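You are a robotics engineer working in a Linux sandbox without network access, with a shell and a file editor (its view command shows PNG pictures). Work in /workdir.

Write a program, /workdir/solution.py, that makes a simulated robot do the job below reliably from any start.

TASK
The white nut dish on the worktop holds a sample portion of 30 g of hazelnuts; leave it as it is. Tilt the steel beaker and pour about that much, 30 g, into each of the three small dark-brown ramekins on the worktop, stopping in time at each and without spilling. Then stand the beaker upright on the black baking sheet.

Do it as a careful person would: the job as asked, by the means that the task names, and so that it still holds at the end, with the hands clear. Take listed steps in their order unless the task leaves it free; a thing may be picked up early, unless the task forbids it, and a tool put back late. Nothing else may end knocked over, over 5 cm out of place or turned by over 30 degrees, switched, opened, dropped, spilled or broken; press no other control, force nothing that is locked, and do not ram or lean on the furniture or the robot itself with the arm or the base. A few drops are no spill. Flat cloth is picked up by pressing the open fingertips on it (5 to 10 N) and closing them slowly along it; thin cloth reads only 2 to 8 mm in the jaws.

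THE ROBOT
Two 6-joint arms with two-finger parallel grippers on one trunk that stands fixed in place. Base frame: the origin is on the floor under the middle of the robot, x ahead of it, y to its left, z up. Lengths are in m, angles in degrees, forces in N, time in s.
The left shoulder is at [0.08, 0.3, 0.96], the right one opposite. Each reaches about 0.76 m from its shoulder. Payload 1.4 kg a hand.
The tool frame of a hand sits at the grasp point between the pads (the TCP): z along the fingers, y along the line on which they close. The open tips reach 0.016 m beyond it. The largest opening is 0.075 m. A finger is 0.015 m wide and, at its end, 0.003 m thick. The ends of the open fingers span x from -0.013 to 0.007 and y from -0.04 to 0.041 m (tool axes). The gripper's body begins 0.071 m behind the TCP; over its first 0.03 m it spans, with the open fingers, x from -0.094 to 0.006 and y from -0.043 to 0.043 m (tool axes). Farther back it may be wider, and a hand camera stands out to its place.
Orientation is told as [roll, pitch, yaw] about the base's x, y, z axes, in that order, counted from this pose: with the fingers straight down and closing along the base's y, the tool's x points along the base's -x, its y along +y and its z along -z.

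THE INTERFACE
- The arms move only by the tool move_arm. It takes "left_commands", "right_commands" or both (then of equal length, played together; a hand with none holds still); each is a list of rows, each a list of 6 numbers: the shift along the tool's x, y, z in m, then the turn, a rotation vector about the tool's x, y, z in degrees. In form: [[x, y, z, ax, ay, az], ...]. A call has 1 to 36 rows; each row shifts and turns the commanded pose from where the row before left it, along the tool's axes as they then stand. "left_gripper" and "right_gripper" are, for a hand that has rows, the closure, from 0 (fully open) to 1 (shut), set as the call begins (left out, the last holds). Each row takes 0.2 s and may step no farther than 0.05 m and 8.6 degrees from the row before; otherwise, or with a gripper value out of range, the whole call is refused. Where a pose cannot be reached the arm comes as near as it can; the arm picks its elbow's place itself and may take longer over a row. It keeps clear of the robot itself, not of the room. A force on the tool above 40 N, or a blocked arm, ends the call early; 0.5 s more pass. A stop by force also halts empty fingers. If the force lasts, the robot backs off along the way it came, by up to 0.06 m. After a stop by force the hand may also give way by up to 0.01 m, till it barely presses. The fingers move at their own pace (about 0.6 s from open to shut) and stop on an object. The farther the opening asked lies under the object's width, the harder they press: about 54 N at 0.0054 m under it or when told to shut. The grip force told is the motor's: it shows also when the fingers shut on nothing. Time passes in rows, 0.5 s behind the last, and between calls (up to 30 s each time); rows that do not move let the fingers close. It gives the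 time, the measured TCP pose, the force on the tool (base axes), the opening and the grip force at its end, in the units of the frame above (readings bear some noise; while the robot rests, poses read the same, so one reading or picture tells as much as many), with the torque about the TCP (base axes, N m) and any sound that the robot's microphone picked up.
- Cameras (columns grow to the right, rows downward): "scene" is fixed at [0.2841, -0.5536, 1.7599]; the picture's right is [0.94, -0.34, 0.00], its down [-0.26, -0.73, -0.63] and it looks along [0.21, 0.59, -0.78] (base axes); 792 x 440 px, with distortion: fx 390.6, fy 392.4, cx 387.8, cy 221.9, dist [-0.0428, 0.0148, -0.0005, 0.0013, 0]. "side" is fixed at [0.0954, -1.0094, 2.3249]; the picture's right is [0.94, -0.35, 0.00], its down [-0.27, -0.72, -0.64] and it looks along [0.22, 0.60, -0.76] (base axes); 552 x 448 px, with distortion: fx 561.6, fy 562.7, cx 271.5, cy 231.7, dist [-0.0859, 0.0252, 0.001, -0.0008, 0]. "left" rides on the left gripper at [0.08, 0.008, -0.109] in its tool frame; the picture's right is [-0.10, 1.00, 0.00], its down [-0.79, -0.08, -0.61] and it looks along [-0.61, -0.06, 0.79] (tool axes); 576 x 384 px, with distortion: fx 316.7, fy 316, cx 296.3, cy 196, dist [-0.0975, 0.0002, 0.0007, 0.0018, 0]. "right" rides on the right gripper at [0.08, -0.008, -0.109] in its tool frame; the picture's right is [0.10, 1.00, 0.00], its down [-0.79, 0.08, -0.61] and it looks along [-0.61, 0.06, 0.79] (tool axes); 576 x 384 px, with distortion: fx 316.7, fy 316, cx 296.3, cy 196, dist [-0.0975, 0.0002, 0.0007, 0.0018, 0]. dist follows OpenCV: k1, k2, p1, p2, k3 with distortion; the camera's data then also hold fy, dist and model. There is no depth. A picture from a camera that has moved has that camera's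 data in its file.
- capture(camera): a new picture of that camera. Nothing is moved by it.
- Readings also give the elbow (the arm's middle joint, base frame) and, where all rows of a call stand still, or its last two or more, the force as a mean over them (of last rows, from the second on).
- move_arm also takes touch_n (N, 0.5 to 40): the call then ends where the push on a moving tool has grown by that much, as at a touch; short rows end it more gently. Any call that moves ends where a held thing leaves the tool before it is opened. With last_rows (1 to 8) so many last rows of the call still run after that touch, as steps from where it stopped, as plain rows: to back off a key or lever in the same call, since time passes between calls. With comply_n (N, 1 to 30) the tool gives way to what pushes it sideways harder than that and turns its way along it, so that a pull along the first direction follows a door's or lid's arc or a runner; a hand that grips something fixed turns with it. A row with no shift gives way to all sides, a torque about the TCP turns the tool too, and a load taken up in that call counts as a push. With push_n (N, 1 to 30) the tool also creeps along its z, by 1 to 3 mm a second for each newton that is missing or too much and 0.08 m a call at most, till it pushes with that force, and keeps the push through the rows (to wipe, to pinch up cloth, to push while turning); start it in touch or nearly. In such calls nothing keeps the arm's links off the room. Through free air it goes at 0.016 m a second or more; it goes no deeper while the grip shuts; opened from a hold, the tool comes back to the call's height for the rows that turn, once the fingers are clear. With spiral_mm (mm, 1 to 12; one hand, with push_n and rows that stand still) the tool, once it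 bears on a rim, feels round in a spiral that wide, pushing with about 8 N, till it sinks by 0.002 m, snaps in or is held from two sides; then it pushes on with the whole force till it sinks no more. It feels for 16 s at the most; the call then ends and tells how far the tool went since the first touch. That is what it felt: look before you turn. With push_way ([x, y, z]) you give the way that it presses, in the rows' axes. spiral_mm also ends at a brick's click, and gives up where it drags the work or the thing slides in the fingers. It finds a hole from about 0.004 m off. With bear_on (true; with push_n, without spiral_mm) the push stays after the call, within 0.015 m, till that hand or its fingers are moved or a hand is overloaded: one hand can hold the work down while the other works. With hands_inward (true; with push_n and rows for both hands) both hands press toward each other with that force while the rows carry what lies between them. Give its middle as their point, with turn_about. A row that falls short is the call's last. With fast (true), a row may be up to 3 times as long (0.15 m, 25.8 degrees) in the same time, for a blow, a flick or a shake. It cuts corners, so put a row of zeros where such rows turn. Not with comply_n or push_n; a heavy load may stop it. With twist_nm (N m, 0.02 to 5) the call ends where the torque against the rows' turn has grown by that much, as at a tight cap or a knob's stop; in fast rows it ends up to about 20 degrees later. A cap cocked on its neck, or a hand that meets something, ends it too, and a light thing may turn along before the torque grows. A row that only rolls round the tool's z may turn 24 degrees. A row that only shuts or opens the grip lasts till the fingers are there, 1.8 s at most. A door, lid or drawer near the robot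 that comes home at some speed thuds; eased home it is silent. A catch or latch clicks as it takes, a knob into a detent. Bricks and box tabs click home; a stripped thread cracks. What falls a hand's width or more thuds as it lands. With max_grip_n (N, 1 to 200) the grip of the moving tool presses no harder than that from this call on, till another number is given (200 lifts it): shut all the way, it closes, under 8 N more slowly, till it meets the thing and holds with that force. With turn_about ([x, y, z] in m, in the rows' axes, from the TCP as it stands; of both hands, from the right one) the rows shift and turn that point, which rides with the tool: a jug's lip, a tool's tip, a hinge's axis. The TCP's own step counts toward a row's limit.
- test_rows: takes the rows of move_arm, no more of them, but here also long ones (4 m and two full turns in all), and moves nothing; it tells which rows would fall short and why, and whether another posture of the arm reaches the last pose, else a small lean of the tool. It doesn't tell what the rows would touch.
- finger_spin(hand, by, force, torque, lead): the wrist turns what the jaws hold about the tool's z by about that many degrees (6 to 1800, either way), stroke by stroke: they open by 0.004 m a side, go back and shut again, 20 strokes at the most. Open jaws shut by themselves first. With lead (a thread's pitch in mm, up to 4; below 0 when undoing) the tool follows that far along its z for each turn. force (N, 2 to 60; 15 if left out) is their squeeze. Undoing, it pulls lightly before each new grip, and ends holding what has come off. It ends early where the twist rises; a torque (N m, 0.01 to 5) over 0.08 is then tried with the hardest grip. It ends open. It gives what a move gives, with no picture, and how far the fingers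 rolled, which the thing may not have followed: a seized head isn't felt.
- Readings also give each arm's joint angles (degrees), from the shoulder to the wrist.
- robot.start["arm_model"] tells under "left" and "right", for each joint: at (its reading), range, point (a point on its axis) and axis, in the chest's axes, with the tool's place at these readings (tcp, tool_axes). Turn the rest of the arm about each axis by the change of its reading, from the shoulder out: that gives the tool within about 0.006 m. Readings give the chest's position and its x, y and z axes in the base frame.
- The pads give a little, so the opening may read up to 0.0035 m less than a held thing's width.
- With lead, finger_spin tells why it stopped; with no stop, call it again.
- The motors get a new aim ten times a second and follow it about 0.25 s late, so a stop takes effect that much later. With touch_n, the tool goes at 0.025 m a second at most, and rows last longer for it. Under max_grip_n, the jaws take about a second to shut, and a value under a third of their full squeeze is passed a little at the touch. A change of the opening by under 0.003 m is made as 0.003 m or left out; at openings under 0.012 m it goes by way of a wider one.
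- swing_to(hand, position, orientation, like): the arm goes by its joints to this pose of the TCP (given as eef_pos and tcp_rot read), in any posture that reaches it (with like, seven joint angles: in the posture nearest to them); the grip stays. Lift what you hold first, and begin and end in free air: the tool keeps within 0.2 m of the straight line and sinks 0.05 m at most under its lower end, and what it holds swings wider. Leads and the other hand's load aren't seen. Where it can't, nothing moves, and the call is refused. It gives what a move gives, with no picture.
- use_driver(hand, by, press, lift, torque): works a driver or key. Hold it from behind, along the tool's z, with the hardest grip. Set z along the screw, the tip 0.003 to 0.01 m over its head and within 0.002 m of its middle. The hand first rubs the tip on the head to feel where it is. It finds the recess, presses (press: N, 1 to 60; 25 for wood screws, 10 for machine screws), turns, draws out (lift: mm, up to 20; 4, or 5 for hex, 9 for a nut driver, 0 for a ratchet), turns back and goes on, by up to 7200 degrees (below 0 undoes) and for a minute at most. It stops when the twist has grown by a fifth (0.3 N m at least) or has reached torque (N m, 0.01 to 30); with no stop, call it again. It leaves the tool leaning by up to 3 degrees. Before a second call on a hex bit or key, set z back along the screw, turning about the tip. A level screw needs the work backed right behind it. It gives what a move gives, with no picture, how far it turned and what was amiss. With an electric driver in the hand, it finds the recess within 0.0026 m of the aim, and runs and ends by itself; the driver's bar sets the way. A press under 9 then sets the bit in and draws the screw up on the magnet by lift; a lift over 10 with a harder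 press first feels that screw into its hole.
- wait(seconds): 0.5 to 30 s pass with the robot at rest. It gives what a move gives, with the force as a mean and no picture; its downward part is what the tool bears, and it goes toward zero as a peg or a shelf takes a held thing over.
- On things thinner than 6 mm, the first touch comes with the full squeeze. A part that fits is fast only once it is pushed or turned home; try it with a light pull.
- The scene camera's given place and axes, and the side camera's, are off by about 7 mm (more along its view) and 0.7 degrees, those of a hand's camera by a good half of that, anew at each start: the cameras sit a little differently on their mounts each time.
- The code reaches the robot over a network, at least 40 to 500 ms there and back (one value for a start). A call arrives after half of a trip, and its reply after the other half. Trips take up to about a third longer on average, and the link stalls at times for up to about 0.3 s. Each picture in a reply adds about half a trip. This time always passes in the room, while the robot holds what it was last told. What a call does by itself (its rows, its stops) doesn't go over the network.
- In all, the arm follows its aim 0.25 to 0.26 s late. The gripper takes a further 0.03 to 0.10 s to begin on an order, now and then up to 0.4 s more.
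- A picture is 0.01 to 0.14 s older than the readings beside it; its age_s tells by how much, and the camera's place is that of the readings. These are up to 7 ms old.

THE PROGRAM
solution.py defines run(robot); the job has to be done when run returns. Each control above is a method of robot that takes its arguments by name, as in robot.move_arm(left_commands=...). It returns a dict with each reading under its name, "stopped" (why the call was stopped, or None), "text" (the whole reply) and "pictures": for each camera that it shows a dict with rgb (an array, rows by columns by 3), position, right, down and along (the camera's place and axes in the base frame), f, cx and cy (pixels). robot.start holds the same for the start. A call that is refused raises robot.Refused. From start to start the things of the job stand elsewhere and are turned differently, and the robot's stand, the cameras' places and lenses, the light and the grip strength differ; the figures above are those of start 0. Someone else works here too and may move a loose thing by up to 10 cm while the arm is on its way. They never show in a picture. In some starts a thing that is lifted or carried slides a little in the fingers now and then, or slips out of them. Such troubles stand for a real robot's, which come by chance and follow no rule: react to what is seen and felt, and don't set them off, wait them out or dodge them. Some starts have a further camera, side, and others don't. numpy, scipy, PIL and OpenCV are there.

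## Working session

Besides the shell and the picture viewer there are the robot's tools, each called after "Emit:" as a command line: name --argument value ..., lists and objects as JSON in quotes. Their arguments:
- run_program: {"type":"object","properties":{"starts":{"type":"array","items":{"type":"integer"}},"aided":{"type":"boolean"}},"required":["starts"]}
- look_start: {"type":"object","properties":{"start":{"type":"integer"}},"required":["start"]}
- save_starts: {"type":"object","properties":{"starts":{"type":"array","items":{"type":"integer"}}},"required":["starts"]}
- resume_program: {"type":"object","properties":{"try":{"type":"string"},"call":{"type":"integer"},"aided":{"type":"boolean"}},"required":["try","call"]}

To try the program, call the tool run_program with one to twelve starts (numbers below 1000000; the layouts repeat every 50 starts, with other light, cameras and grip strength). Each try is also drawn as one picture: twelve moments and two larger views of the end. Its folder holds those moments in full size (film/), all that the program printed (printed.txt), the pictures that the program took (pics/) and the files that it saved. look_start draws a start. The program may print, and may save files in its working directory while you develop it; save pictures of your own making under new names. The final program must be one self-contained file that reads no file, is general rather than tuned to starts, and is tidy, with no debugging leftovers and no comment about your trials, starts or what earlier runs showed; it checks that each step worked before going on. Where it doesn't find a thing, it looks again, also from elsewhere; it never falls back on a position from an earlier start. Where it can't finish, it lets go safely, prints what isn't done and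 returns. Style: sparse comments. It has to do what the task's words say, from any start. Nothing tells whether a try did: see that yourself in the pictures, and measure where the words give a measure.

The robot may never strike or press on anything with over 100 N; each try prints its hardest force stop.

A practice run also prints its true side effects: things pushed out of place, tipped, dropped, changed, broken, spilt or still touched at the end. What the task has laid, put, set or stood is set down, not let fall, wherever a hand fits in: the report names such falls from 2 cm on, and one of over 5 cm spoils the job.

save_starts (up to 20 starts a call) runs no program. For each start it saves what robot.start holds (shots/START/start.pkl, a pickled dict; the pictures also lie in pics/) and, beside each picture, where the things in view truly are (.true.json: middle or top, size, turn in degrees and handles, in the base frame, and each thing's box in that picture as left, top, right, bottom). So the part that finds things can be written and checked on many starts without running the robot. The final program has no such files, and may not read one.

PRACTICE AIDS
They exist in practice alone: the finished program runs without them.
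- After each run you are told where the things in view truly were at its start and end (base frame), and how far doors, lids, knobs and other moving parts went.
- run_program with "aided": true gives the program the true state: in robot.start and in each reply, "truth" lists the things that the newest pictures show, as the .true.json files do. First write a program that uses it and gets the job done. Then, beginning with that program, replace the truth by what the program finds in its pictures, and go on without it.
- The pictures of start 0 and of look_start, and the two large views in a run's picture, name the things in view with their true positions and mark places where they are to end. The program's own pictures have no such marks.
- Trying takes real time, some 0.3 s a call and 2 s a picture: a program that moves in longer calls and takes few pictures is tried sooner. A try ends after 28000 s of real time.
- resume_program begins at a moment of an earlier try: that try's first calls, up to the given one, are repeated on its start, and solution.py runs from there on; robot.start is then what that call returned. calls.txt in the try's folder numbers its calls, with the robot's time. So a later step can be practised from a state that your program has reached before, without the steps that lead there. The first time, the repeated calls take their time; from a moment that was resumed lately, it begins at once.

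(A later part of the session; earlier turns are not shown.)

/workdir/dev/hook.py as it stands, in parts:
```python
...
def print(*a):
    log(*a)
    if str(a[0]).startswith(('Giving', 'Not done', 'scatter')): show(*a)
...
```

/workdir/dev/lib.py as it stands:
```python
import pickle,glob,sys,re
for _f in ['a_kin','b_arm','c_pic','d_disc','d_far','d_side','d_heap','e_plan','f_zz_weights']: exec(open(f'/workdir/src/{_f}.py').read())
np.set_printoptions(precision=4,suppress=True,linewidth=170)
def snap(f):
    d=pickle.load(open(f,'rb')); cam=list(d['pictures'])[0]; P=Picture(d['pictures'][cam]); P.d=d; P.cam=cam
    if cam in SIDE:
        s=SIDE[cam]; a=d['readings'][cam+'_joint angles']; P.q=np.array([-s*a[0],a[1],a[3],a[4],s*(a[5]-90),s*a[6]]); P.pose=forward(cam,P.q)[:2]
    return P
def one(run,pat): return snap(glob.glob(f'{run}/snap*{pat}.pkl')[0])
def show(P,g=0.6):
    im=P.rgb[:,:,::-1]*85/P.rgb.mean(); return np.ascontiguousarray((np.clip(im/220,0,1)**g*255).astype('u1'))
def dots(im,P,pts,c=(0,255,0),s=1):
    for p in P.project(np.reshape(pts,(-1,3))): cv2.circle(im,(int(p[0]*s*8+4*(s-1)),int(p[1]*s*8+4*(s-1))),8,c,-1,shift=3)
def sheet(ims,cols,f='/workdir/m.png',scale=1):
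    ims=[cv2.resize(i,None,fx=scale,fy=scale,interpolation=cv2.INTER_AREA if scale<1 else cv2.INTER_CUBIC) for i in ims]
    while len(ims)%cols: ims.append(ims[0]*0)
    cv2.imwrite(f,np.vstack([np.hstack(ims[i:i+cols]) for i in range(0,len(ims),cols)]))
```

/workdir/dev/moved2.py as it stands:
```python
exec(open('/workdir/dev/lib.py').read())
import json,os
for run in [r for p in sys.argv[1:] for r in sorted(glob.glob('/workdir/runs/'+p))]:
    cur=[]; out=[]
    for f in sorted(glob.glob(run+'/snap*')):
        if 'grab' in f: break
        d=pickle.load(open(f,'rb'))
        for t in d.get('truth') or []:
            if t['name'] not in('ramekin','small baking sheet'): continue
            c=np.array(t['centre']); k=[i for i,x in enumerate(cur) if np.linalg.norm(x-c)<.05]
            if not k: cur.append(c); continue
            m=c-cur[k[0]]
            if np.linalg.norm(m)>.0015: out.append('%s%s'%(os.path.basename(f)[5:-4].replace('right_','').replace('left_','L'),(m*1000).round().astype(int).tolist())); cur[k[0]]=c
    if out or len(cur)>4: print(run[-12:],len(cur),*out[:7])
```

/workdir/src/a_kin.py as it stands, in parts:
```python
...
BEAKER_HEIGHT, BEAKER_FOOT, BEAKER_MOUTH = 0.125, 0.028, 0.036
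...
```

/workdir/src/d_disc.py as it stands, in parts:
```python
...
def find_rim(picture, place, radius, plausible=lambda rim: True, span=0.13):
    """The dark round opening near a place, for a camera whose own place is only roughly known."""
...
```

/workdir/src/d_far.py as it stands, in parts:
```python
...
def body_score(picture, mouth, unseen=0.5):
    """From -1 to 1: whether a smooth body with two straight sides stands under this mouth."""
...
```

Emit:
run_program --starts '[51,52,59,64,66,70,73,77,78,82,88,119]' --aided true

```text
start 51: the program ran to its end; ended at 362 s after 220 calls; force stops 0; side effects: none; picture: runs/037_start51/film.png
truly, at the start (base frame, m): steel beaker middle [0.709, -0.105, 0.983], turned 147.0 degrees; ramekin middle [0.484, 0.067, 0.941], turned 107.0 degrees; ramekin middle [0.643, 0.257, 0.941], turned -47.0 degrees; ramekin middle [0.674, 0.101, 0.941], turned 160.0 degrees; small baking sheet middle [0.611, -0.32, 0.93], turned 88.0 degrees; bowl cupboard drawer middle [0.649, 0.3, 0.792], slid to 0.0 (shut 0.0, open 0.41); food box cupboard drawer middle [0.65, -0.215, 0.793], slid to 0.0 (shut 0.0, open 0.41)
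truly, at the end (base frame, m): steel beaker middle [0.507, -0.114, 0.983], turned 160.0 degrees; ramekin middle [0.484, 0.067, 0.941], turned 107.0 degrees; ramekin middle [0.643, 0.257, 0.941], turned -47.0 degrees; ramekin middle [0.674, 0.101, 0.941], turned 160.0 degrees; small baking sheet middle [0.611, -0.32, 0.93], turned 88.0 degrees
truly, parts that move: bowl cupboard drawer slides from 0 (shut) to 410 (open) mm: 0 at the start, 0 to 0 on the way, 0 at the end; food box cupboard drawer slides from 0 (shut) to 410 (open) mm: 0 at the start, 0 to 0 on the way, 0 at the end; switch turns from 0 (shut) to 14 (open) degrees: 0 at the start, 0 to 0 on the way, 0 at the end; lid turns from 0 (shut) to 82 (open) degrees: -0 at the start, -0 to -0 on the way, -0 at the end
mode 0
Giving up: the job makes no headway.
Not done: 2 of the ramekins lack their portion.
Not done: the beaker is not known to stand on the baking sheet.
R 0:31 L c220 t362 real 1273

start 52: the program ran to its end; ended at 599 s after 298 calls; force stops 0; side effects: none; picture: runs/037_start52/film.png
truly, at the start (base frame, m): steel beaker middle [0.716, -0.059, 0.983], turned 11.0 degrees; ramekin middle [0.507, 0.154, 0.941], turned 179.0 degrees; ramekin middle [0.669, 0.316, 0.941], turned -58.0 degrees; ramekin middle [0.733, 0.193, 0.941], turned 96.0 degrees; small baking sheet middle [0.618, -0.251, 0.93], turned 164.0 degrees; bowl cupboard drawer middle [0.699, 0.35, 0.792], slid to 0.0 (shut 0.0, open 0.41); food box cupboard drawer middle [0.7, -0.165, 0.793], slid to 0.0 (shut 0.0, open 0.41)
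truly, at the end (base frame, m): steel beaker middle [0.609, -0.233, 0.987], turned 55.0 degrees; ramekin middle [0.507, 0.154, 0.941], turned 179.0 degrees; ramekin middle [0.669, 0.316, 0.941], turned -58.0 degrees; ramekin middle [0.733, 0.193, 0.941], turned 96.0 degrees; small baking sheet middle [0.618, -0.251, 0.93], turned 164.0 degrees
truly, parts that move: bowl cupboard drawer slides from 0 (shut) to 410 (open) mm: 0 at the start, 0 to 0 on the way, 0 at the end; food box cupboard drawer slides from 0 (shut) to 410 (open) mm: 0 at the start, 0 to 0 on the way, 0 at the end; switch turns from 0 (shut) to 14 (open) degrees: 0 at the start, 0 to 0 on the way, 0 at the end; lid turns from 0 (shut) to 82 (open) degrees: -0 at the start, -0 to -0 on the way, -0 at the end
mode 2
R 0:30 L L L 2:9 L 1:28 L 2:30 R c298 t599 real 1965

start 59: the program ran to its end; ended at 440 s after 207 calls; force stops 0; side effects: none; picture: runs/037_start59/film.png
truly, at the start (base frame, m): steel beaker middle [0.638, 0.026, 0.983], turned -137.0 degrees; ramekin middle [0.511, 0.049, 0.941], turned -54.0 degrees; ramekin middle [0.492, 0.228, 0.941], turned 50.0 degrees; ramekin middle [0.625, 0.181, 0.941], turned 11.0 degrees; small baking sheet middle [0.6, -0.206, 0.929], turned -174.0 degrees; bowl cupboard drawer middle [0.599, 0.35, 0.792], slid to 0.0 (shut 0.0, open 0.41); food box cupboard drawer middle [0.6, -0.165, 0.793], slid to 0.0 (shut 0.0, open 0.41)
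truly, at the end (base frame, m): steel beaker middle [0.586, -0.203, 0.987], turned -146.0 degrees; ramekin middle [0.511, 0.049, 0.941], turned -54.0 degrees; ramekin middle [0.492, 0.228, 0.941], turned 50.0 degrees; ramekin middle [0.625, 0.181, 0.941], turned 11.0 degrees; small baking sheet middle [0.6, -0.206, 0.929], turned -174.0 degrees; bowl cupboard drawer middle [0.599, 0.35, 0.792], slid to 0.0 (shut 0.0, open 0.41)
truly, parts that move: bowl cupboard drawer slides from 0 (shut) to 410 (open) mm: 0 at the start, 0 to 0 on the way, 0 at the end; food box cupboard drawer slides from 0 (shut) to 410 (open) mm: 0 at the start, 0 to 0 on the way, 0 at the end; switch turns from 0 (shut) to 14 (open) degrees: 0 at the start, 0 to 0 on the way, 0 at the end; lid turns from 0 (shut) to 82 (open) degrees: -0 at the start, -0 to -0 on the way, -0 at the end
mode 1
R 1:33 0:27 L 2:29 R c207 t439 real 1550

start 64: the program ran to its end; ended at 714 s after 401 calls; force stops 0; side effects: none; picture: runs/037_start64/film.png
truly, at the start (base frame, m): steel beaker middle [0.65, -0.1, 0.983], turned 0.0 degrees; ramekin middle [0.518, -0.042, 0.941], turned 32.0 degrees; ramekin middle [0.513, 0.174, 0.941], turned -81.0 degrees; ramekin middle [0.657, 0.015, 0.941], turned 132.0 degrees; small baking sheet middle [0.584, -0.299, 0.93], turned -46.0 degrees; bowl cupboard drawer middle [0.649, 0.3, 0.792], slid to 0.0 (shut 0.0, open 0.41); food box cupboard drawer middle [0.65, -0.215, 0.793], slid to 0.0 (shut 0.0, open 0.41); front right hob knob middle [0.441, 0.71, 0.805], turned to -0.0 degrees (shut 0.0, open 240.0)
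truly, at the end (base frame, m): steel beaker middle [0.604, -0.304, 0.988], turned 16.0 degrees; ramekin middle [0.518, -0.042, 0.941], turned 32.0 degrees; ramekin middle [0.513, 0.174, 0.941], turned -81.0 degrees; ramekin middle [0.657, 0.015, 0.941], turned 132.0 degrees; small baking sheet middle [0.584, -0.299, 0.93], turned -46.0 degrees
truly, parts that move: bowl cupboard drawer slides from 0 (shut) to 410 (open) mm: 0 at the start, 0 to 0 on the way, 0 at the end; food box cupboard drawer slides from 0 (shut) to 410 (open) mm: 0 at the start, 0 to 0 on the way, 0 at the end; front right hob knob turns from 0 (shut) to 240 (open) degrees: -0 at the start, -0 to -0 on the way, -0 at the end; switch turns from 0 (shut) to 14 (open) degrees: 0 at the start, 0 to 0 on the way, 0 at the end; lid turns from 0 (shut) to 82 (open) degrees: -0 at the start, -0 to -0 on the way, -0 at the end
mode 1
R R 2:0 R R 1:0 R 0:19 R 1:25 R 2:33 R 0:34 1:30 c401 t714 real 2346

start 66: the program ran to its end; ended at 278 s after 132 calls; force stops 0; side effects: none; picture: runs/037_start66/film.png
truly, at the start (base frame, m): steel beaker middle [0.58, -0.158, 0.983], turned 18.0 degrees; ramekin middle [0.524, -0.014, 0.941], turned -108.0 degrees; ramekin middle [0.486, 0.215, 0.941], turned 172.0 degrees; ramekin middle [0.663, 0.036, 0.941], turned -89.0 degrees; small baking sheet middle [0.652, -0.342, 0.93], turned 163.0 degrees; bowl cupboard drawer middle [0.649, 0.25, 0.792], slid to 0.0 (shut 0.0, open 0.41); food box cupboard drawer middle [0.65, -0.265, 0.793], slid to 0.0 (shut 0.0, open 0.41)
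truly, at the end (base frame, m): steel beaker middle [0.654, -0.342, 0.988], turned -9.0 degrees; ramekin middle [0.524, -0.014, 0.941], turned -108.0 degrees; ramekin middle [0.486, 0.215, 0.941], turned 172.0 degrees; ramekin middle [0.663, 0.036, 0.941], turned -89.0 degrees; small baking sheet middle [0.652, -0.342, 0.93], turned 163.0 degrees
truly, parts that move: bowl cupboard drawer slides from 0 (shut) to 410 (open) mm: 0 at the start, 0 to 0 on the way, 0 at the end; food box cupboard drawer slides from 0 (shut) to 410 (open) mm: 0 at the start, 0 to 0 on the way, 0 at the end; switch turns from 0 (shut) to 14 (open) degrees: 0 at the start, 0 to 0 on the way, 0 at the end; lid turns from 0 (shut) to 82 (open) degrees: -0 at the start, -0 to -0 on the way, -0 at the end
mode 2
R 2:29 0:31 1:29 c132 t278 real 1107

start 70: the program ran to its end; ended at 399 s after 213 calls; force stops 0; side effects: none; picture: runs/037_start70/film.png
truly, at the start (base frame, m): steel beaker middle [0.639, -0.066, 0.983], turned -23.0 degrees; ramekin middle [0.458, 0.011, 0.941], turned -83.0 degrees; ramekin middle [0.39, 0.175, 0.941], turned 6.0 degrees; ramekin middle [0.555, 0.148, 0.941], turned -114.0 degrees; small baking sheet middle [0.481, -0.25, 0.929], turned 6.0 degrees; bowl cupboard drawer middle [0.549, 0.3, 0.792], slid to 0.0 (shut 0.0, open 0.41); nut dish middle [0.71, 0.13, 0.943], turned 0.0 degrees
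truly, at the end (base frame, m): steel beaker middle [0.506, -0.254, 0.987], turned -17.0 degrees; ramekin middle [0.458, 0.011, 0.941], turned -83.0 degrees; ramekin middle [0.39, 0.175, 0.941], turned 6.0 degrees; ramekin middle [0.555, 0.148, 0.941], turned -114.0 degrees; small baking sheet middle [0.481, -0.25, 0.929], turned 6.0 degrees; bowl cupboard drawer middle [0.549, 0.3, 0.792], slid to 0.0 (shut 0.0, open 0.41); food box cupboard drawer middle [0.55, -0.215, 0.793], slid to 0.0 (shut 0.0, open 0.41)
truly, parts that move: bowl cupboard drawer slides from 0 (shut) to 410 (open) mm: 0 at the start, 0 to 0 on the way, 0 at the end; food box cupboard drawer slides from 0 (shut) to 410 (open) mm: 0 at the start, 0 to 0 on the way, 0 at the end; switch turns from 0 (shut) to 14 (open) degrees: 0 at the start, 0 to 0 on the way, 0 at the end; lid turns from 0 (shut) to 82 (open) degrees: -0 at the start, -0 to -0 on the way, -0 at the end; lid turns from 0 (shut) to 82 (open) degrees: -0 at the start, -0 to -0 on the way, -0 at the end
mode 0
R 1:29 0:29 2:16 R R 2:33 c213 t399 real 1554

start 73: the program ran to its end; ended at 429 s after 182 calls; force stops 0; side effects: none; picture: runs/037_start73/film.png
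truly, at the start (base frame, m): steel beaker middle [0.685, -0.098, 0.983], turned 93.0 degrees; ramekin middle [0.447, -0.019, 0.941], turned -8.0 degrees; ramekin middle [0.468, 0.21, 0.941], turned -137.0 degrees; ramekin middle [0.631, 0.036, 0.941], turned 90.0 degrees; small baking sheet middle [0.541, -0.352, 0.93], turned 53.0 degrees; food box cupboard drawer middle [0.6, -0.265, 0.793], slid to 0.0 (shut 0.0, open 0.41); bowl cupboard drawer middle [0.599, 0.25, 0.792], slid to 0.0 (shut 0.0, open 0.41); front right hob knob middle [0.391, 0.66, 0.805], turned to -0.0 degrees (shut 0.0, open 240.0); back right hob knob middle [0.391, 0.735, 0.805], turned to -0.0 degrees (shut 0.0, open 240.0)
truly, at the end (base frame, m): steel beaker middle [0.543, -0.36, 0.988], turned 36.0 degrees; ramekin middle [0.447, -0.019, 0.941], turned -8.0 degrees; ramekin middle [0.468, 0.21, 0.941], turned -137.0 degrees; ramekin middle [0.631, 0.036, 0.941], turned 90.0 degrees; small baking sheet middle [0.541, -0.352, 0.93], turned 53.0 degrees; bowl cupboard drawer middle [0.599, 0.25, 0.792], slid to 0.0 (shut 0.0, open 0.41); food box cupboard drawer middle [0.6, -0.265, 0.793], slid to 0.0 (shut 0.0, open 0.41)
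truly, parts that move: food box cupboard drawer slides from 0 (shut) to 410 (open) mm: 0 at the start, 0 to 0 on the way, 0 at the end; bowl cupboard drawer slides from 0 (shut) to 410 (open) mm: 0 at the start, 0 to 0 on the way, 0 at the end; front right hob knob turns from 0 (shut) to 240 (open) degrees: -0 at the start, -0 to -0 on the way, -0 at the end; back right hob knob turns from 0 (shut) to 240 (open) degrees: -0 at the start, -0 to -0 on the way, -0 at the end; lid turns from 0 (shut) to 82 (open) degrees: -0 at the start, -0 to -0 on the way, -0 at the end; switch turns from 0 (shut) to 14 (open) degrees: 0 at the start, 0 to 0 on the way, 0 at the end
mode 2
R 2:35 0:29 R 1:27 c182 t428 real 1493

start 77: the program ran to its end; ended at 307 s after 148 calls; force stops 0; side effects: none; picture: runs/037_start77/film.png
truly, at the start (base frame, m): steel beaker middle [0.584, -0.157, 0.983], turned -6.0 degrees; ramekin middle [0.434, -0.027, 0.941], turned 128.0 degrees; ramekin middle [0.434, 0.167, 0.941], turned -110.0 degrees; ramekin middle [0.556, 0.107, 0.941], turned -91.0 degrees; small baking sheet middle [0.514, -0.34, 0.929], turned -2.0 degrees; bowl cupboard drawer middle [0.549, 0.25, 0.792], slid to 0.0 (shut 0.0, open 0.41); front right hob knob middle [0.341, 0.66, 0.805], turned to -0.0 degrees (shut 0.0, open 240.0); food box cupboard drawer middle [0.55, -0.265, 0.793], slid to 0.0 (shut 0.0, open 0.41)
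truly, at the end (base frame, m): steel beaker middle [0.517, -0.36, 0.987], turned -22.0 degrees; ramekin middle [0.434, -0.027, 0.941], turned 128.0 degrees; ramekin middle [0.434, 0.167, 0.941], turned -110.0 degrees; ramekin middle [0.556, 0.107, 0.941], turned -91.0 degrees; small baking sheet middle [0.514, -0.34, 0.929], turned -2.0 degrees; food box cupboard drawer middle [0.55, -0.265, 0.793], slid to 0.0 (shut 0.0, open 0.41); bowl cupboard drawer middle [0.549, 0.25, 0.792], slid to 0.0 (shut 0.0, open 0.41)
truly, parts that move: bowl cupboard drawer slides from 0 (shut) to 410 (open) mm: 0 at the start, 0 to 0 on the way, 0 at the end; front right hob knob turns from 0 (shut) to 240 (open) degrees: -0 at the start, -0 to -0 on the way, -0 at the end; food box cupboard drawer slides from 0 (shut) to 410 (open) mm: 0 at the start, 0 to 0 on the way, 0 at the end; lid turns from 0 (shut) to 82 (open) degrees: -0 at the start, -0 to -0 on the way, -0 at the end; switch turns from 0 (shut) to 14 (open) degrees: 0 at the start, 0 to 0 on the way, 0 at the end; lid turns from 0 (shut) to 82 (open) degrees: -0 at the start, -0 to -0 on the way, -0 at the end
mode 0
R 1:30 0:32 2:32 c148 t306 real 1130

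start 78: the program ran to its end; ended at 258 s after 127 calls; force stops 0; side effects: none; picture: runs/037_start78/film.png
truly, at the start (base frame, m): steel beaker middle [0.598, -0.08, 0.983], turned -40.0 degrees; ramekin middle [0.473, -0.063, 0.941], turned -123.0 degrees; ramekin middle [0.516, 0.12, 0.941], turned 103.0 degrees; ramekin middle [0.634, 0.077, 0.941], turned -98.0 degrees; small baking sheet middle [0.56, -0.331, 0.93], turned -104.0 degrees; food box cupboard drawer middle [0.6, -0.265, 0.793], slid to 0.0 (shut 0.0, open 0.41); bowl cupboard drawer middle [0.599, 0.25, 0.792], slid to 0.0 (shut 0.0, open 0.41); front right hob knob middle [0.391, 0.66, 0.805], turned to -0.0 degrees (shut 0.0, open 240.0)
truly, at the end (base frame, m): steel beaker middle [0.582, -0.341, 0.988], turned -72.0 degrees; ramekin middle [0.473, -0.063, 0.941], turned -123.0 degrees; ramekin middle [0.516, 0.12, 0.941], turned 103.0 degrees; ramekin middle [0.634, 0.077, 0.941], turned -97.0 degrees; small baking sheet middle [0.56, -0.331, 0.93], turned -104.0 degrees; front right hob knob middle [0.391, 0.66, 0.805], turned to -0.0 degrees (shut 0.0, open 240.0); food box cupboard drawer middle [0.6, -0.265, 0.793], slid to 0.0 (shut 0.0, open 0.41); bowl cupboard drawer middle [0.599, 0.25, 0.792], slid to 0.0 (shut 0.0, open 0.41)
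truly, parts that move: food box cupboard drawer slides from 0 (shut) to 410 (open) mm: 0 at the start, 0 to 0 on the way, 0 at the end; bowl cupboard drawer slides from 0 (shut) to 410 (open) mm: 0 at the start, 0 to 0 on the way, 0 at the end; front right hob knob turns from 0 (shut) to 240 (open) degrees: -0 at the start, -0 to -0 on the way, -0 at the end; switch turns from 0 (shut) to 14 (open) degrees: 0 at the start, 0 to 0 on the way, 0 at the end; lid turns from 0 (shut) to 82 (open) degrees: -0 at the start, -0 to -0 on the way, -0 at the end
mode 1
R 2:27 1:33 0:32 c127 t258 real 1048

start 82: the program ran to its end; ended at 351 s after 199 calls; force stops 0; side effects: none; picture: runs/037_start82/film.png
truly, at the start (base frame, m): steel beaker middle [0.649, -0.134, 0.983], turned -63.0 degrees; ramekin middle [0.496, 0.005, 0.941], turned -98.0 degrees; ramekin middle [0.489, 0.219, 0.941], turned -81.0 degrees; ramekin middle [0.622, 0.157, 0.941], turned -166.0 degrees; small baking sheet middle [0.462, -0.255, 0.929], turned 3.0 degrees; bowl cupboard drawer middle [0.599, 0.35, 0.792], slid to 0.0 (shut 0.0, open 0.41)
truly, at the end (base frame, m): steel beaker middle [0.474, -0.257, 0.987], turned -63.0 degrees; ramekin middle [0.496, 0.005, 0.941], turned -98.0 degrees; ramekin middle [0.489, 0.219, 0.941], turned -81.0 degrees; ramekin middle [0.622, 0.157, 0.941], turned -166.0 degrees; small baking sheet middle [0.462, -0.255, 0.929], turned 3.0 degrees; bowl cupboard drawer middle [0.599, 0.35, 0.792], slid to 0.0 (shut 0.0, open 0.41)
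truly, parts that move: bowl cupboard drawer slides from 0 (shut) to 410 (open) mm: 0 at the start, 0 to 0 on the way, 0 at the end; food box cupboard drawer slides from 0 (shut) to 410 (open) mm: 0 at the start, 0 to 0 on the way, 0 at the end; lid turns from 0 (shut) to 82 (open) degrees: -0 at the start, -0 to -0 on the way, -0 at the end; switch turns from 0 (shut) to 14 (open) degrees: 0 at the start, 0 to 0 on the way, 0 at the end
mode 1
R 0:28 1:28 L 2:29 R c199 t351 real 1351

start 88: the program ran to its end; ended at 588 s after 301 calls; force stops 0; side effects: none; picture: runs/037_start88/film.png
truly, at the start (base frame, m): steel beaker middle [0.662, -0.103, 0.983], turned 0.0 degrees; ramekin middle [0.535, -0.03, 0.941], turned -5.0 degrees; ramekin middle [0.495, 0.224, 0.941], turned -17.0 degrees; ramekin middle [0.612, 0.091, 0.941], turned 4.0 degrees; small baking sheet middle [0.507, -0.354, 0.93], turned 154.0 degrees; food box cupboard drawer middle [0.6, -0.265, 0.793], slid to 0.0 (shut 0.0, open 0.41); bowl cupboard drawer middle [0.599, 0.25, 0.792], slid to 0.0 (shut 0.0, open 0.41)
truly, at the end (base frame, m): steel beaker middle [0.516, -0.367, 0.988], turned -32.0 degrees; ramekin middle [0.535, -0.03, 0.941], turned -5.0 degrees; ramekin middle [0.495, 0.224, 0.941], turned -17.0 degrees; ramekin middle [0.612, 0.087, 0.941], turned 4.0 degrees; small baking sheet middle [0.508, -0.354, 0.93], turned 154.0 degrees; food box cupboard drawer middle [0.6, -0.265, 0.793], slid to 0.0 (shut 0.0, open 0.41); bowl cupboard drawer middle [0.599, 0.25, 0.792], slid to 0.0 (shut 0.0, open 0.41)
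truly, parts that move: food box cupboard drawer slides from 0 (shut) to 410 (open) mm: 0 at the start, 0 to 0 on the way, 0 at the end; bowl cupboard drawer slides from 0 (shut) to 410 (open) mm: 0 at the start, 0 to 0 on the way, 0 at the end; switch turns from 0 (shut) to 14 (open) degrees: 0 at the start, 0 to 0 on the way, 0 at the end; lid turns from 0 (shut) to 82 (open) degrees: -0 at the start, -0 to -0 on the way, -0 at the end; lid turns from 0 (shut) to 82 (open) degrees: -0 at the start, -0 to -0 on the way, -0 at the end
mode 1
R R 0:14 R 2:13 R 1:15 R 2:31 1:31 R 0:28 c301 t588 real 1965

start 119: the program ran to its end; ended at 493 s after 215 calls; force stops 0; side effects: none; picture: runs/037_start119/film.png
truly, at the start (base frame, m): steel beaker middle [0.713, -0.112, 0.983], turned 78.0 degrees; ramekin middle [0.522, 0.018, 0.941], turned -132.0 degrees; ramekin middle [0.624, 0.244, 0.941], turned 18.0 degrees; ramekin middle [0.659, 0.105, 0.941], turned 175.0 degrees; small baking sheet middle [0.651, -0.32, 0.929], turned 7.0 degrees; food box cupboard drawer middle [0.7, -0.265, 0.793], slid to 0.0 (shut 0.0, open 0.41); bowl cupboard drawer middle [0.699, 0.25, 0.792], slid to 0.0 (shut 0.0, open 0.41); front right hob knob middle [0.491, 0.66, 0.805], turned to -0.0 degrees (shut 0.0, open 240.0)
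truly, at the end (base frame, m): steel beaker middle [0.658, -0.312, 0.987], turned 61.0 degrees; ramekin middle [0.522, 0.018, 0.941], turned -132.0 degrees; ramekin middle [0.624, 0.244, 0.941], turned 18.0 degrees; ramekin middle [0.659, 0.105, 0.941], turned 175.0 degrees; small baking sheet middle [0.651, -0.32, 0.929], turned 7.0 degrees; front right hob knob middle [0.491, 0.66, 0.805], turned to -0.0 degrees (shut 0.0, open 240.0)
truly, parts that move: food box cupboard drawer slides from 0 (shut) to 410 (open) mm: 0 at the start, 0 to 0 on the way, 0 at the end; bowl cupboard drawer slides from 0 (shut) to 410 (open) mm: 0 at the start, 0 to 0 on the way, 0 at the end; front right hob knob turns from 0 (shut) to 240 (open) degrees: -0 at the start, -0 to -0 on the way, -0 at the end; switch turns from 0 (shut) to 14 (open) degrees: 0 at the start, 0 to 0 on the way, 0 at the end; lid turns from 0 (shut) to 82 (open) degrees: -0 at the start, -0 to -0 on the way, -0 at the end
mode 0
overview incomplete? 3 [ 0.7219 -0.0904] <<run_path>.Sheet object at 0x7f68df1acef0>
R 0:0 2:27 L 0:33 1:29 R c215 t493 real 1657
```

```bash
cd /workdir; cut -c1-220 runs/037_start51/log.txt | head -50; echo; cut -c1-250 runs/037_start64/log.txt
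```

```text
hand 3 [[0.473, 0.086]] [ 0.68  -0.058] None
hand 4 [[0.473, 0.086]] [ 0.68  -0.058] [ 0.635 -0.295]
hand 5 [[0.473, 0.086], [0.626, 0.14]] [ 0.68  -0.058] [ 0.635 -0.295]
hand 6 [[0.473, 0.086], [0.86, -0.01], [0.626, 0.14]] [ 0.68  -0.058] [ 0.635 -0.295]
far c20 [[473,86],[860,-10],[626,140]] [680,-58] [635,-295]
Looking again: something has been moved.
far c29 [[479,65],[860,-10],[666,99]] [700,-111] [600,-325]
grasp right c40 [711,-101,1049] [-11,-6,3] stretch -0.30 rise 0.006 o67.5 d50 a-0 sw0 oh4
lift c42 load 0.32 o67.5 d49 a-1 sw-1 oh3
fill 0 r c81 :0 83:0 85:0 87:0 89:2 91:4 9 90.9:11 92.5:20 90:20 91:19 92:25 90.4:24 91.2:26 92:26 92.8:31 o67.3 d49 a-0 sw-1 oh3 (15, 23)
put right c90 [505,-120,1051] [2,-4,-1] o67.3 d49 a-0 sw-1 oh3
far c93 [[478,61],[860,-10],[666,99]] [510,-121] [600,-325]
Looking again: the beaker is not where it was seen.
far c106 [[478,61],[860,-10],[666,99]] [510,-121] [600,-325]
Looking again: the beaker is not where it was seen.
far c119 [[478,61],[860,-10],[666,99]] [510,-121] [600,-325]
Looking again: the beaker is not where it was seen.
far c132 [[478,61],[860,-10],[666,99]] [511,-121] [600,-325]
grasp left c143 [519,-115,1023] [6,3,11] stretch -0.30 rise -0.010 o62.0 d56 a1 sw0 oh9
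lift c145 load 0.23 o62.0 d59 a-3 sw-3 oh11
Looking again: a ramekin is not where it was seen.
far c158 [[478,64],[860,-10],[666,99]] [511,-121] [600,-325]
Looking again: a ramekin is not where it was seen.
far c171 [[478,64],[860,-10],[666,99]] [511,-121] [600,-325]
Looking again: a ramekin is not where it was seen.
far c184 [[478,64],[860,-10],[666,99]] [511,-121] [600,-325]
Looking again: a ramekin is not where it was seen.
far c197 [[478,64],[860,-10],[666,99]] [511,-121] [600,-325]
Looking again: a ramekin is not where it was seen.
Giving up: the job makes no headway.
put left c217 [501,-105,1035] [11,7,-2] o61.7 d60 a-1 sw-7 oh18
far c220 [[478,61],[860,-10],[666,99]] [501,-118] [600,-325]
Estimated portions: 31 g, 0 g, 0 g
Not done: 2 of the ramekins lack their portion.
Not done: the beaker is not known to stand on the baking sheet.

far c4 [[508,-53],[504,158],[646,3]] [645,-99] [595,-280]
PERTURB beaker
Looking again: something has been moved.
far c13 [[508,-53],[504,158],[647,3]] [645,-99] [595,-280]
grasp right c26 [652,-91,1055] [-9,-7,3] stretch -0.30 rise 0.013 o63.0 d54 a-0 sw0 oh6
lift c28 load 0.31 o66.2 d3 a4 sw-0 oh-26
put right c37 [643,-98,1058] [2,3,2] o66.2 d3 a4 sw-0 oh-26
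far c40 [[508,-53],[504,158],[647,5]] [645,-97] [595,-280]
grasp right c52 [653,-87,1054] [0,-6,8] stretch -0.30 rise 0.017 o63.0 d53 a0 sw-0 oh7
lift c54 load 0.29 o63.0 d48 a-8 sw-1 oh-4
fill 2 r c61 :0 83:0 85:0 o62.6 d47 a-10 sw-1 oh-6 (15, 23)
put right c71 [636,-90,1062] [2,1,-2] o62.6 d47 a-10 sw-1 oh-6
far c74 [[508,-53],[504,158],[647,7]] [639,-88] [595,-280]
grasp right c86 [646,-81,1054] [0,-6,9] stretch -0.30 rise 0.018 o63.0 d55 a-1 sw0 oh7
lift c88 load 0.32 o65.9 d-2 a-15 sw17 oh-52
put right c97 [646,-87,1063] [-5,-11,-4] o65.9 d-2 a-15 sw17 oh-52
far c100 [[508,-53],[504,158],[647,4]] [640,-96] [595,-280]
grasp right c112 [645,-90,1053] [0,-6,9] stretch -0.30 rise 0.017 o63.0 d53 a-1 sw-0 oh6
lift c114 load 0.25 o63.0 d48 a-8 sw-0 oh-4
fill 1 r c119 :0 o62.6 d47 a-11 sw-0 oh-7 (15, 23)
put right c129 [632,-75,1062] [0,-6,-3] o62.6 d47 a-11 sw-0 oh-7
far c132 [[508,-53],[504,159],[645,3]] [636,-82] [595,-280]
grasp right c144 [642,-73,1054] [0,-4,8] stretch -0.30 rise 0.017 o63.0 d52 a-0 sw-0 oh6
lift c146 load 0.29 o63.0 d48 a-8 sw-1 oh-3
fill 0 r c185 0 83:0 85:0 87:0 89:0 91:0 93:2 95:5 7 11 94.6:11 96.2:11 97.8:10 99.3:12 100.9:12 102.4:19 100.7:18 101.7:19 102.8:19 o59.8 d76 a12 sw19 oh7 (15, 23)
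put right c194 [636,-90,1062] [9,7,-3] o59.8 d76 a12 sw19 oh7
far c197 [[509,-48],[504,159],[647,6]] [648,-89] [595,-280]
grasp right c209 [656,-79,1054] [0,-5,10] stretch -0.30 rise 0.018 o62.6 d56 a0 sw0 oh9
lift c211 load 0.22 o62.6 d51 a-6 sw-0 oh-1
fill 1 r c248 :0 95.9:5 8 9 97.6:10 99.2:9 100.9:17 99.1:19 100.2:23 99.1:22 99.9:22 100.7:24 101.5:24 102.3:25 103.1:25 o59.8 d76 a5 sw16 oh5 (15, 23)
put right c257 [632,-75,1063] [5,1,-4] o59.8 d76 a5 sw16 oh5
far c260 [[508,-49],[504,161],[645,3]] [640,-74] [595,-280]
grasp right c273 [645,-68,1054] [-10,-8,4] stretch -0.30 rise 0.014 o62.3 d54 a-2 sw-0 oh6
lift c275 load 0.25 o62.3 d53 a-2 sw-1 oh6
fill 2 r c318 :0 95.6:0 97.6:0 99.6:9 99.3:20 96.3:21 97.1:23 26 26 97.9:25 98.7:25 99.5:26 100.3:25 101.1:24 101.9:33 o60.1 d76 a4 sw9 oh13 (15, 23)
put right c327 [636,-90,1059] [8,3,1] o60.1 d76 a4 sw9 oh13
far c330 [[509,-51],[504,161],[645,4]] [644,-94] [595,-280]
grasp right c340 [653,-83,1054] [-3,-6,8] stretch -0.30 rise 0.016 o63.4 d51 a-2 sw-0 oh4
lift c342 load 0.21 o63.4 d47 a-7 sw-2 oh-3
fill 0 r c375 :19 95.6:19 97.3:22 96.4:21 97.3:21 98.1:19 99.1:20 100:21 100.8:24 100:25 100.8:26 101.6:26 102.4:34 o61.9 d53 a-4 sw5 oh-3 (15, 23)
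fill 1 r c383 :27 100.1:30 o61.6 d60 a-4 sw7 oh-1 (20, 23)
PERTURB sheet
put right c396 [594,-307,1061] [4,-1,-1] o61.2 d65 a-3 sw9 oh1
Estimated portions: 34 g, 30 g, 33 g
```

```bash
cd /workdir; for s in 52 88 119 70 73; do echo == $s; grep -v '^far' runs/037_start$s/log.txt | cut -c1-230; done; grep -h -A2 "PERTURB\|Looking" runs/037_start{59,66,77,78,82}/log.txt | cut -c1-120; python dev/moved2.py '037*'
```

```text
== 52
grasp right c16 [730,-49,1030] [2,-10,12] stretch -0.30 rise -0.004 o66.7 d51 a-1 sw0 oh4
lift c18 load 0.26 o66.7 d48 a-6 sw-3 oh1
fill 0 r c42 :0 83:1 85:7 7 86.8:11 86.4:13 87.8:14 89.2:19 88.1:25 86.2:30 o63.2 d45 a-8 sw-4 oh-3 (15, 23)
put right c52 [525,-30,1041] [-1,3,-2] o63.2 d45 a-8 sw-4 oh-3
grasp left c66 [521,-42,1051] [-4,7,5] stretch -0.30 rise 0.011 o67.3 d54 a-1 sw-0 oh7
   !! 67 stopped in row 7 (left hand): the held thing left the tool; the commanded pose is now the measured one
Looking again: the left arm was stopped: stopped in row 7 (left hand): the held thing left the tool; the commanded pose is now the measured one.
grasp left c87 [531,-49,1051] [-5,4,6] stretch -0.30 rise 0.012 o62.9 d55 a-0 sw-0 oh7
lift c89 load 0.23 o65.8 d9 a-1 sw12 oh-31
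put left c98 [526,-45,1057] [-1,2,0] o65.8 d9 a-1 sw12 oh-31
grasp left c114 [525,-50,1051] [-6,4,6] stretch -0.30 rise 0.012 o62.1 d55 a-0 sw-0 oh7
lift c116 load 0.23 o62.1 d57 a-2 sw-1 oh8
PERTURB ramekin 2
Looking again: something has been moved.
fill 2 l c152 :0 83.1:1 85.1:1 87.1:0 89.1:0 91.1:1 93.1:0 95.1:0 97.1:0 99.1:1 101.1:1 103.1:1 105.1:9 o60.0 d75 a14 sw20 oh8 (15, 17)
put left c161 [530,-45,1057] [7,-5,0] o60.0 d75 a14 sw20 oh8
grasp left c175 [541,-55,1051] [-4,7,6] stretch -0.30 rise 0.012 o62.3 d53 a0 sw-0 oh7
lift c177 load 0.21 o62.3 d52 a-0 sw-1 oh6
fill 1 l c204 :0 96.3:0 98.3:1 100.3:10 99.9:12 20 97.9:20 98.8:19 99.8:27 97.7:28 o60.6 d68 a4 sw4 oh15 (15, 23)
put left c213 [528,-30,1057] [4,-6,-1] o60.6 d68 a4 sw4 oh15
grasp left c228 [535,-41,1051] [-5,6,5] stretch -0.30 rise 0.011 o61.8 d56 a0 sw0 oh8
lift c230 load 0.24 o61.8 d57 a-1 sw0 oh8
fill 2 l c256 :8 96.4:9 98.4:12 98.1:12 99.6:13 101:13 102.4:18 101.3:23 100:26 30 o60.0 d74 a4 sw5 oh18 (15, 20)
put left c265 [531,-45,1056] [3,-6,1] o60.0 d74 a4 sw5 oh18
grasp right c282 [543,-32,1029] [-7,-12,7] stretch -0.30 rise -0.009 o66.7 d54 a1 sw-0 oh8
lift c284 load 0.20 o66.7 d56 a2 sw-3 oh14
put right c295 [618,-239,1036] [-4,9,13] o66.4 d54 a3 sw-4 oh14
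Estimated portions: 30 g, 28 g, 30 g
== 88
PERTURB beaker
Looking again: something has been moved.
grasp right c26 [669,-94,1049] [-8,-4,4] stretch -0.30 rise 0.008 o62.7 d52 a-1 sw-0 oh5
lift c28 load 0.31 o65.7 d9 a-2 sw15 oh-32
put right c37 [662,-98,1053] [0,3,0] o65.7 d9 a-2 sw15 oh-32
grasp right c50 [666,-87,1048] [-8,-7,4] stretch -0.30 rise 0.007 o62.0 d55 a0 sw-0 oh8
lift c52 load 0.30 o62.0 d55 a-0 sw-1 oh9
fill 0 r c73 :0 83:0 85:1 87:0 89:1 91:4 5 93:6 95:13 94.2:14 o60.1 d76 a11 sw5 oh27 (15, 20)
put right c82 [510,-150,1052] [0,2,0] o60.1 d76 a11 sw5 oh27
grasp right c98 [516,-144,1049] [-7,-3,4] stretch -0.30 rise 0.008 o62.0 d53 a-2 sw-0 oh5
lift c100 load 0.29 o62.0 d51 a-2 sw-1 oh4
fill 2 r c117 :0 89.7:0 91.7:0 93.7:0 95.7:5 5 97.6:14 96.2:10 o59.4 d78 a13 sw8 oh27 (15, 23)
put right c127 [514,-150,1053] [8,4,1] o59.4 d78 a13 sw8 oh27
grasp right c142 [522,-144,1048] [-7,-5,5] stretch -0.30 rise 0.008 o62.0 d54 a-1 sw-0 oh6
lift c144 load 0.22 o62.0 d54 a-2 sw-1 oh6
fill 1 r c165 :0 92.3:0 94.3:2 6 5 96.2:6 98:6 99.8:8 101.6:14 100.6:15 o59.4 d76 a12 sw4 oh28 (15, 23)
put right c175 [516,-150,1053] [1,3,1] o59.4 d76 a12 sw4 oh28
grasp right c190 [526,-142,1048] [-8,-4,5] stretch -0.30 rise 0.008 o62.0 d56 a-0 sw0 oh8
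lift c192 load 0.19 o61.4 d59 a-1 sw-0 oh11
fill 2 r c204 :14 96.8:15 98.8:15 100.8:18 99.9:31 o61.1 d62 a1 sw-0 oh14 (15, 23)
fill 1 r c228 :16 96.3:19 18 97.4:20 21 98.3:23 24 99.1:27 31 o60.1 d71 a10 sw3 oh26 (15, 23)
put right c238 [516,-150,1053] [3,3,0] o60.1 d71 a10 sw3 oh26
grasp right c253 [525,-144,1048] [-7,-4,5] stretch -0.30 rise 0.008 o62.4 d52 a-2 sw-0 oh4
lift c255 load 0.26 o62.4 d51 a-2 sw-2 oh5
fill 0 r c284 :13 96.6:14 98.6:20 97.1:19 98.1:18 99.2:22 98.3:26 97:26 97.8:26 98.6:28 o60.1 d70 a3 sw4 oh16 (10, 23)
PERTURB sheet
put right c298 [514,-370,1053] [-2,2,3] o59.4 d80 a7 sw7 oh22
Estimated portions: 28 g, 31 g, 31 g
== 119
hand 3 [] [0.5  0.08] None
hand 4 [] [0.5  0.08] [ 0.66 -0.3 ]
hand 5 [[0.635, 0.125]] [0.5  0.08] [ 0.66 -0.3 ]
hand 6 [[0.635, 0.125]] [ 0.722 -0.09 ] [ 0.66 -0.3 ]
hand 7 [[0.617, 0.254], [0.636, 0.125]] [ 0.722 -0.09 ] [ 0.66 -0.3 ]
hand 8 [[0.617, 0.254], [0.636, 0.125]] [ 0.722 -0.09 ] [ 0.66 -0.3 ]
hand 9 [[0.651, 0.118], [0.617, 0.254]] [ 0.722 -0.09 ] [ 0.66 -0.3 ]
hand 10 [[0.651, 0.118], [0.617, 0.254], [0.525, 0.032]] [ 0.722 -0.09 ] [ 0.645 -0.295]
grasp right c48 [713,-100,1043] [-6,-16,12] stretch -0.30 rise 0.010 o63.9 d50 a-1 sw-0 oh3
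lift c50 load 0.21 o63.3 d49 a-2 sw-2 oh3
fill 0 r c52  o63.3 d51 a-1 sw-3 oh6 None
fill 2 r c81 :0 83:1 85:7 7 86.8:8 88.5:11 88.3:12 89.9:17 88.9:16 90.2:17 91.3:25 88.9:27 o63.3 d50 a-2 sw-3 oh5 (15, 23)
put right c90 [534,-150,1055] [5,-9,0] o63.3 d50 a-2 sw-3 oh5
grasp left c107 [558,-158,1035] [-5,3,2] stretch -0.30 rise -0.008 o62.6 d53 a-0 sw0 oh6
lift c109 load 0.34 o62.6 d55 a1 sw-3 oh12
fill 0 l c143 :1 83:0 85:0 87:1 89:0 91:1 93:4 2 95:2 97:9 96.9:17 95.2:24 93.3:25 94.1:23 94.9:33 o62.1 d57 a2 sw-5 oh16 (15, 23)
fill 1 l c174 :1 92.2:2 94.2:2 96.2:10 95.9:15 95.1:14 96.5:13 97.9:18 96.9:18 97.9:17 99.1:24 97:23 97.8:29 o62.0 d57 a2 sw-5 oh17 (15, 23)
put left c183 [545,-105,1037] [2,-8,0] o62.0 d57 a2 sw-5 oh17
grasp right c199 [536,-101,1044] [-4,-15,11] stretch -0.30 rise 0.009 o63.4 d54 a-2 sw-0 oh5
lift c201 load 0.22 o63.4 d53 a-2 sw-1 oh6
put right c212 [645,-309,1054] [7,-7,5] o63.3 d55 a0 sw-3 oh11
Estimated portions: 33 g, 29 g, 27 g
== 70
hand 3 [[0.449, -0.001], [0.683, -0.157]] [ 0.62  -0.061] None
hand 4 [[0.449, -0.001], [0.683, -0.157]] [ 0.62  -0.061] [ 0.51  -0.255]
hand 5 [[0.383, 0.158], [0.532, 0.139], [0.449, -0.001], [0.683, -0.157]] [ 0.62  -0.061] [ 0.51  -0.255]
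grasp right c28 [640,-60,1056] [1,-7,4] stretch -0.30 rise 0.015 o67.5 d52 a2 sw-0 oh8
lift c30 load 0.34 o67.5 d49 a-4 sw-1 oh1
fill 1 r c79 :0 83:0 85:0 87:0 89:1 91:4 11 90.4:13 91.8:22 89.4:21 90.2:20 91.1:22 91.9:26 90.7:26 91.5:25 92.3:27 93.1:27 93.9:29 o61.5 d59 a4 sw6 oh9 (15, 23)
fill 0 r c121 :0 93.9:1 95.9:1 97.9:3 99.9:5 11 99.4:14 15 100.7:20 99.5:21 100.4:24 26 101.2:26 102:26 102.8:29 o60.9 d65 a6 sw11 oh7 (15, 23)
fill 2 r c136 :0 102.8:1 104.8:8 104.7:9 106.4:12 12 107.9:16 o59.7 d76 a10 sw16 oh9 (25, 23)
put right c145 [651,-15,1060] [0,-5,-1] o59.7 d76 a10 sw16 oh9
grasp right c161 [657,-11,1054] [-7,-9,3] stretch -0.30 rise 0.012 o62.1 d54 a-1 sw0 oh6
lift c163 load 0.21 o64.5 d24 a-2 sw4 oh-18
put right c172 [650,-21,1057] [-2,-4,1] o64.5 d24 a-2 sw4 oh-18
grasp right c188 [655,-18,1054] [-7,-9,2] stretch -0.30 rise 0.012 o62.1 d52 a-2 sw-0 oh5
lift c190 load 0.25 o62.4 d51 a-3 sw-3 oh6
fill 2 r c199 :16 99.3:17 101.1:21 99.9:33 o61.5 d58 a-2 sw1 oh7 (15, 23)
put right c210 [493,-255,1057] [7,2,2] o61.2 d60 a-1 sw2 oh7
Estimated portions: 29 g, 29 g, 33 g
== 73
grasp right c19 [694,-94,1038] [-7,-7,3] stretch -0.30 rise -0.004 o67.0 d51 a-1 sw-0 oh5
lift c21 load 0.30 o67.0 d53 a-0 sw-4 oh10
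fill 2 r c52 :0 83:1 85:4 5 86.9:5 88.8:14 87.6:16 88.9:16 90.1:15 91.4:20 90.1:25 88.5:35 o63.2 d52 a1 sw-3 oh10 (15, 23)
PERTURB ramekin 0
Looking again: something has been moved.
fill 0 r c111 :0 85.7:0 87.7:0 89.7:0 91.7:0 93.7:2 95.7:6 14 94.5:13 95.9:20 94.1:23 25 25 94.9:26 95.7:25 96.5:26 97.3:26 98.1:29 o60.3 d73 a9 sw2 oh26 (15, 23)
put right c120 [467,-150,1041] [8,1,0] o60.3 d73 a9 sw2 oh26
grasp right c135 [481,-144,1037] [0,-3,7] stretch -0.30 rise -0.001 o62.5 d54 a-0 sw0 oh7
lift c137 load 0.23 o62.0 d57 a-6 sw-2 oh6
fill 1 r c166 :0 93.1:0 95.1:0 97.1:7 9 13 96.7:15 14 98.1:17 18 99.1:21 20 100:27 o60.7 d69 a-4 sw4 oh9 (15, 23)
put right c177 [540,-359,1044] [5,2,1] o60.2 d74 a-3 sw6 oh10
Estimated portions: 29 g, 27 g, 35 g
PERTURB beaker
Looking again: something has been moved.
far c13 [[498,47],[484,231],[609,177]] [624,24] [580,-210]
grasp right c24 [652,36,1026] [-1,-6,11] stretch -0.30 rise -0.008 o63.0 d52 a-2 sw0 oh4
--
PERTURB sheet
put right c204 [587,-203,1035] [10,0,2] o62.0 d59 a3 sw-5 oh19
Estimated portions: 27 g, 33 g, 29 g
--
PERTURB ramekin 0
Looking again: something has been moved.
far c65 [[478,222],[520,-4],[656,45]] [579,-144] [655,-320]
fill 0 r c97 :0 89.5:0 91.5:1 93.5:6 6 95.3:11 95:14 21 93:20 94:22 94.8:24 95.6:23 96.4:23 97.2:31 o67.3 d53 a2 sw-1 oh
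--
PERTURB beaker
Looking again: something has been moved.
far c13 [[475,-58],[517,121],[636,79]] [607,-67] [560,-340]
grasp right c25 [600,-72,1052] [-3,-6,4] stretch -0.30 rise 0.011 o66.0 d51 a-2 sw-0 oh3
--
PERTURB sheet
put right c124 [570,-340,1056] [4,1,3] o61.9 d58 a1 sw4 oh6
Estimated portions: 32 g, 33 g, 27 g
--
PERTURB beaker
Looking again: something has been moved.
far c13 [[487,224],[494,11],[619,160]] [645,-126] [470,-255]
grasp right c25 [660,-123,1051] [-10,-10,4] stretch -0.30 rise 0.011 o63.0 d53 a-1 sw0 oh5
--
PERTURB sheet
put right c194 [477,-260,1056] [-1,3,4] o62.4 d49 a-1 sw-1 oh3
Estimated portions: 28 g, 28 g, 29 g
/037_start88 4 020_0_t87[0, -4, 0]
```

```bash
cd /workdir; cat > dev/bk3.py <<'EOF'
exec(open('/workdir/dev/lib.py').read())
ims=[]
for f in sorted(glob.glob(sys.argv[1]))[:int(sys.argv[2])]:
    P=snap(f); e=np.array(P.d['extra']); L=[]
    r=find_rim(P,e,BEAKER_MOUTH-.002,lambda rim:L.append((round(rim.quality,2),round(float(body_score(P,rim.place)),2),(rim.place-e).round(3).tolist())))
    print(f[-30:],L); im=show(P); dots(im,P,e,(0,0,255)); ims.append(im)
sheet(ims,3,scale=.8)
EOF
python dev/bk3.py 'runs/037_start51/snap*left_beaker.pkl' 6
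```

```text
art51/snap_040_left_beaker.pkl [(np.float64(0.94), -0.26, [-0.003, 0.006, -0.022])]
art51/snap_041_left_beaker.pkl [(np.float64(0.96), 0.5, [-0.003, 0.009, -0.025])]
art51/snap_042_left_beaker.pkl [(np.float64(0.99), -0.37, [-0.002, 0.008, -0.024]), (np.float64(0.56), -0.53, [-0.001, 0.004, -0.027])]
art51/snap_043_left_beaker.pkl []
art51/snap_046_left_beaker.pkl [(np.float64(0.93), 0.08, [-0.004, 0.005, -0.022])]
art51/snap_047_left_beaker.pkl [(np.float64(0.96), 0.5, [-0.003, 0.009, -0.025])]
```

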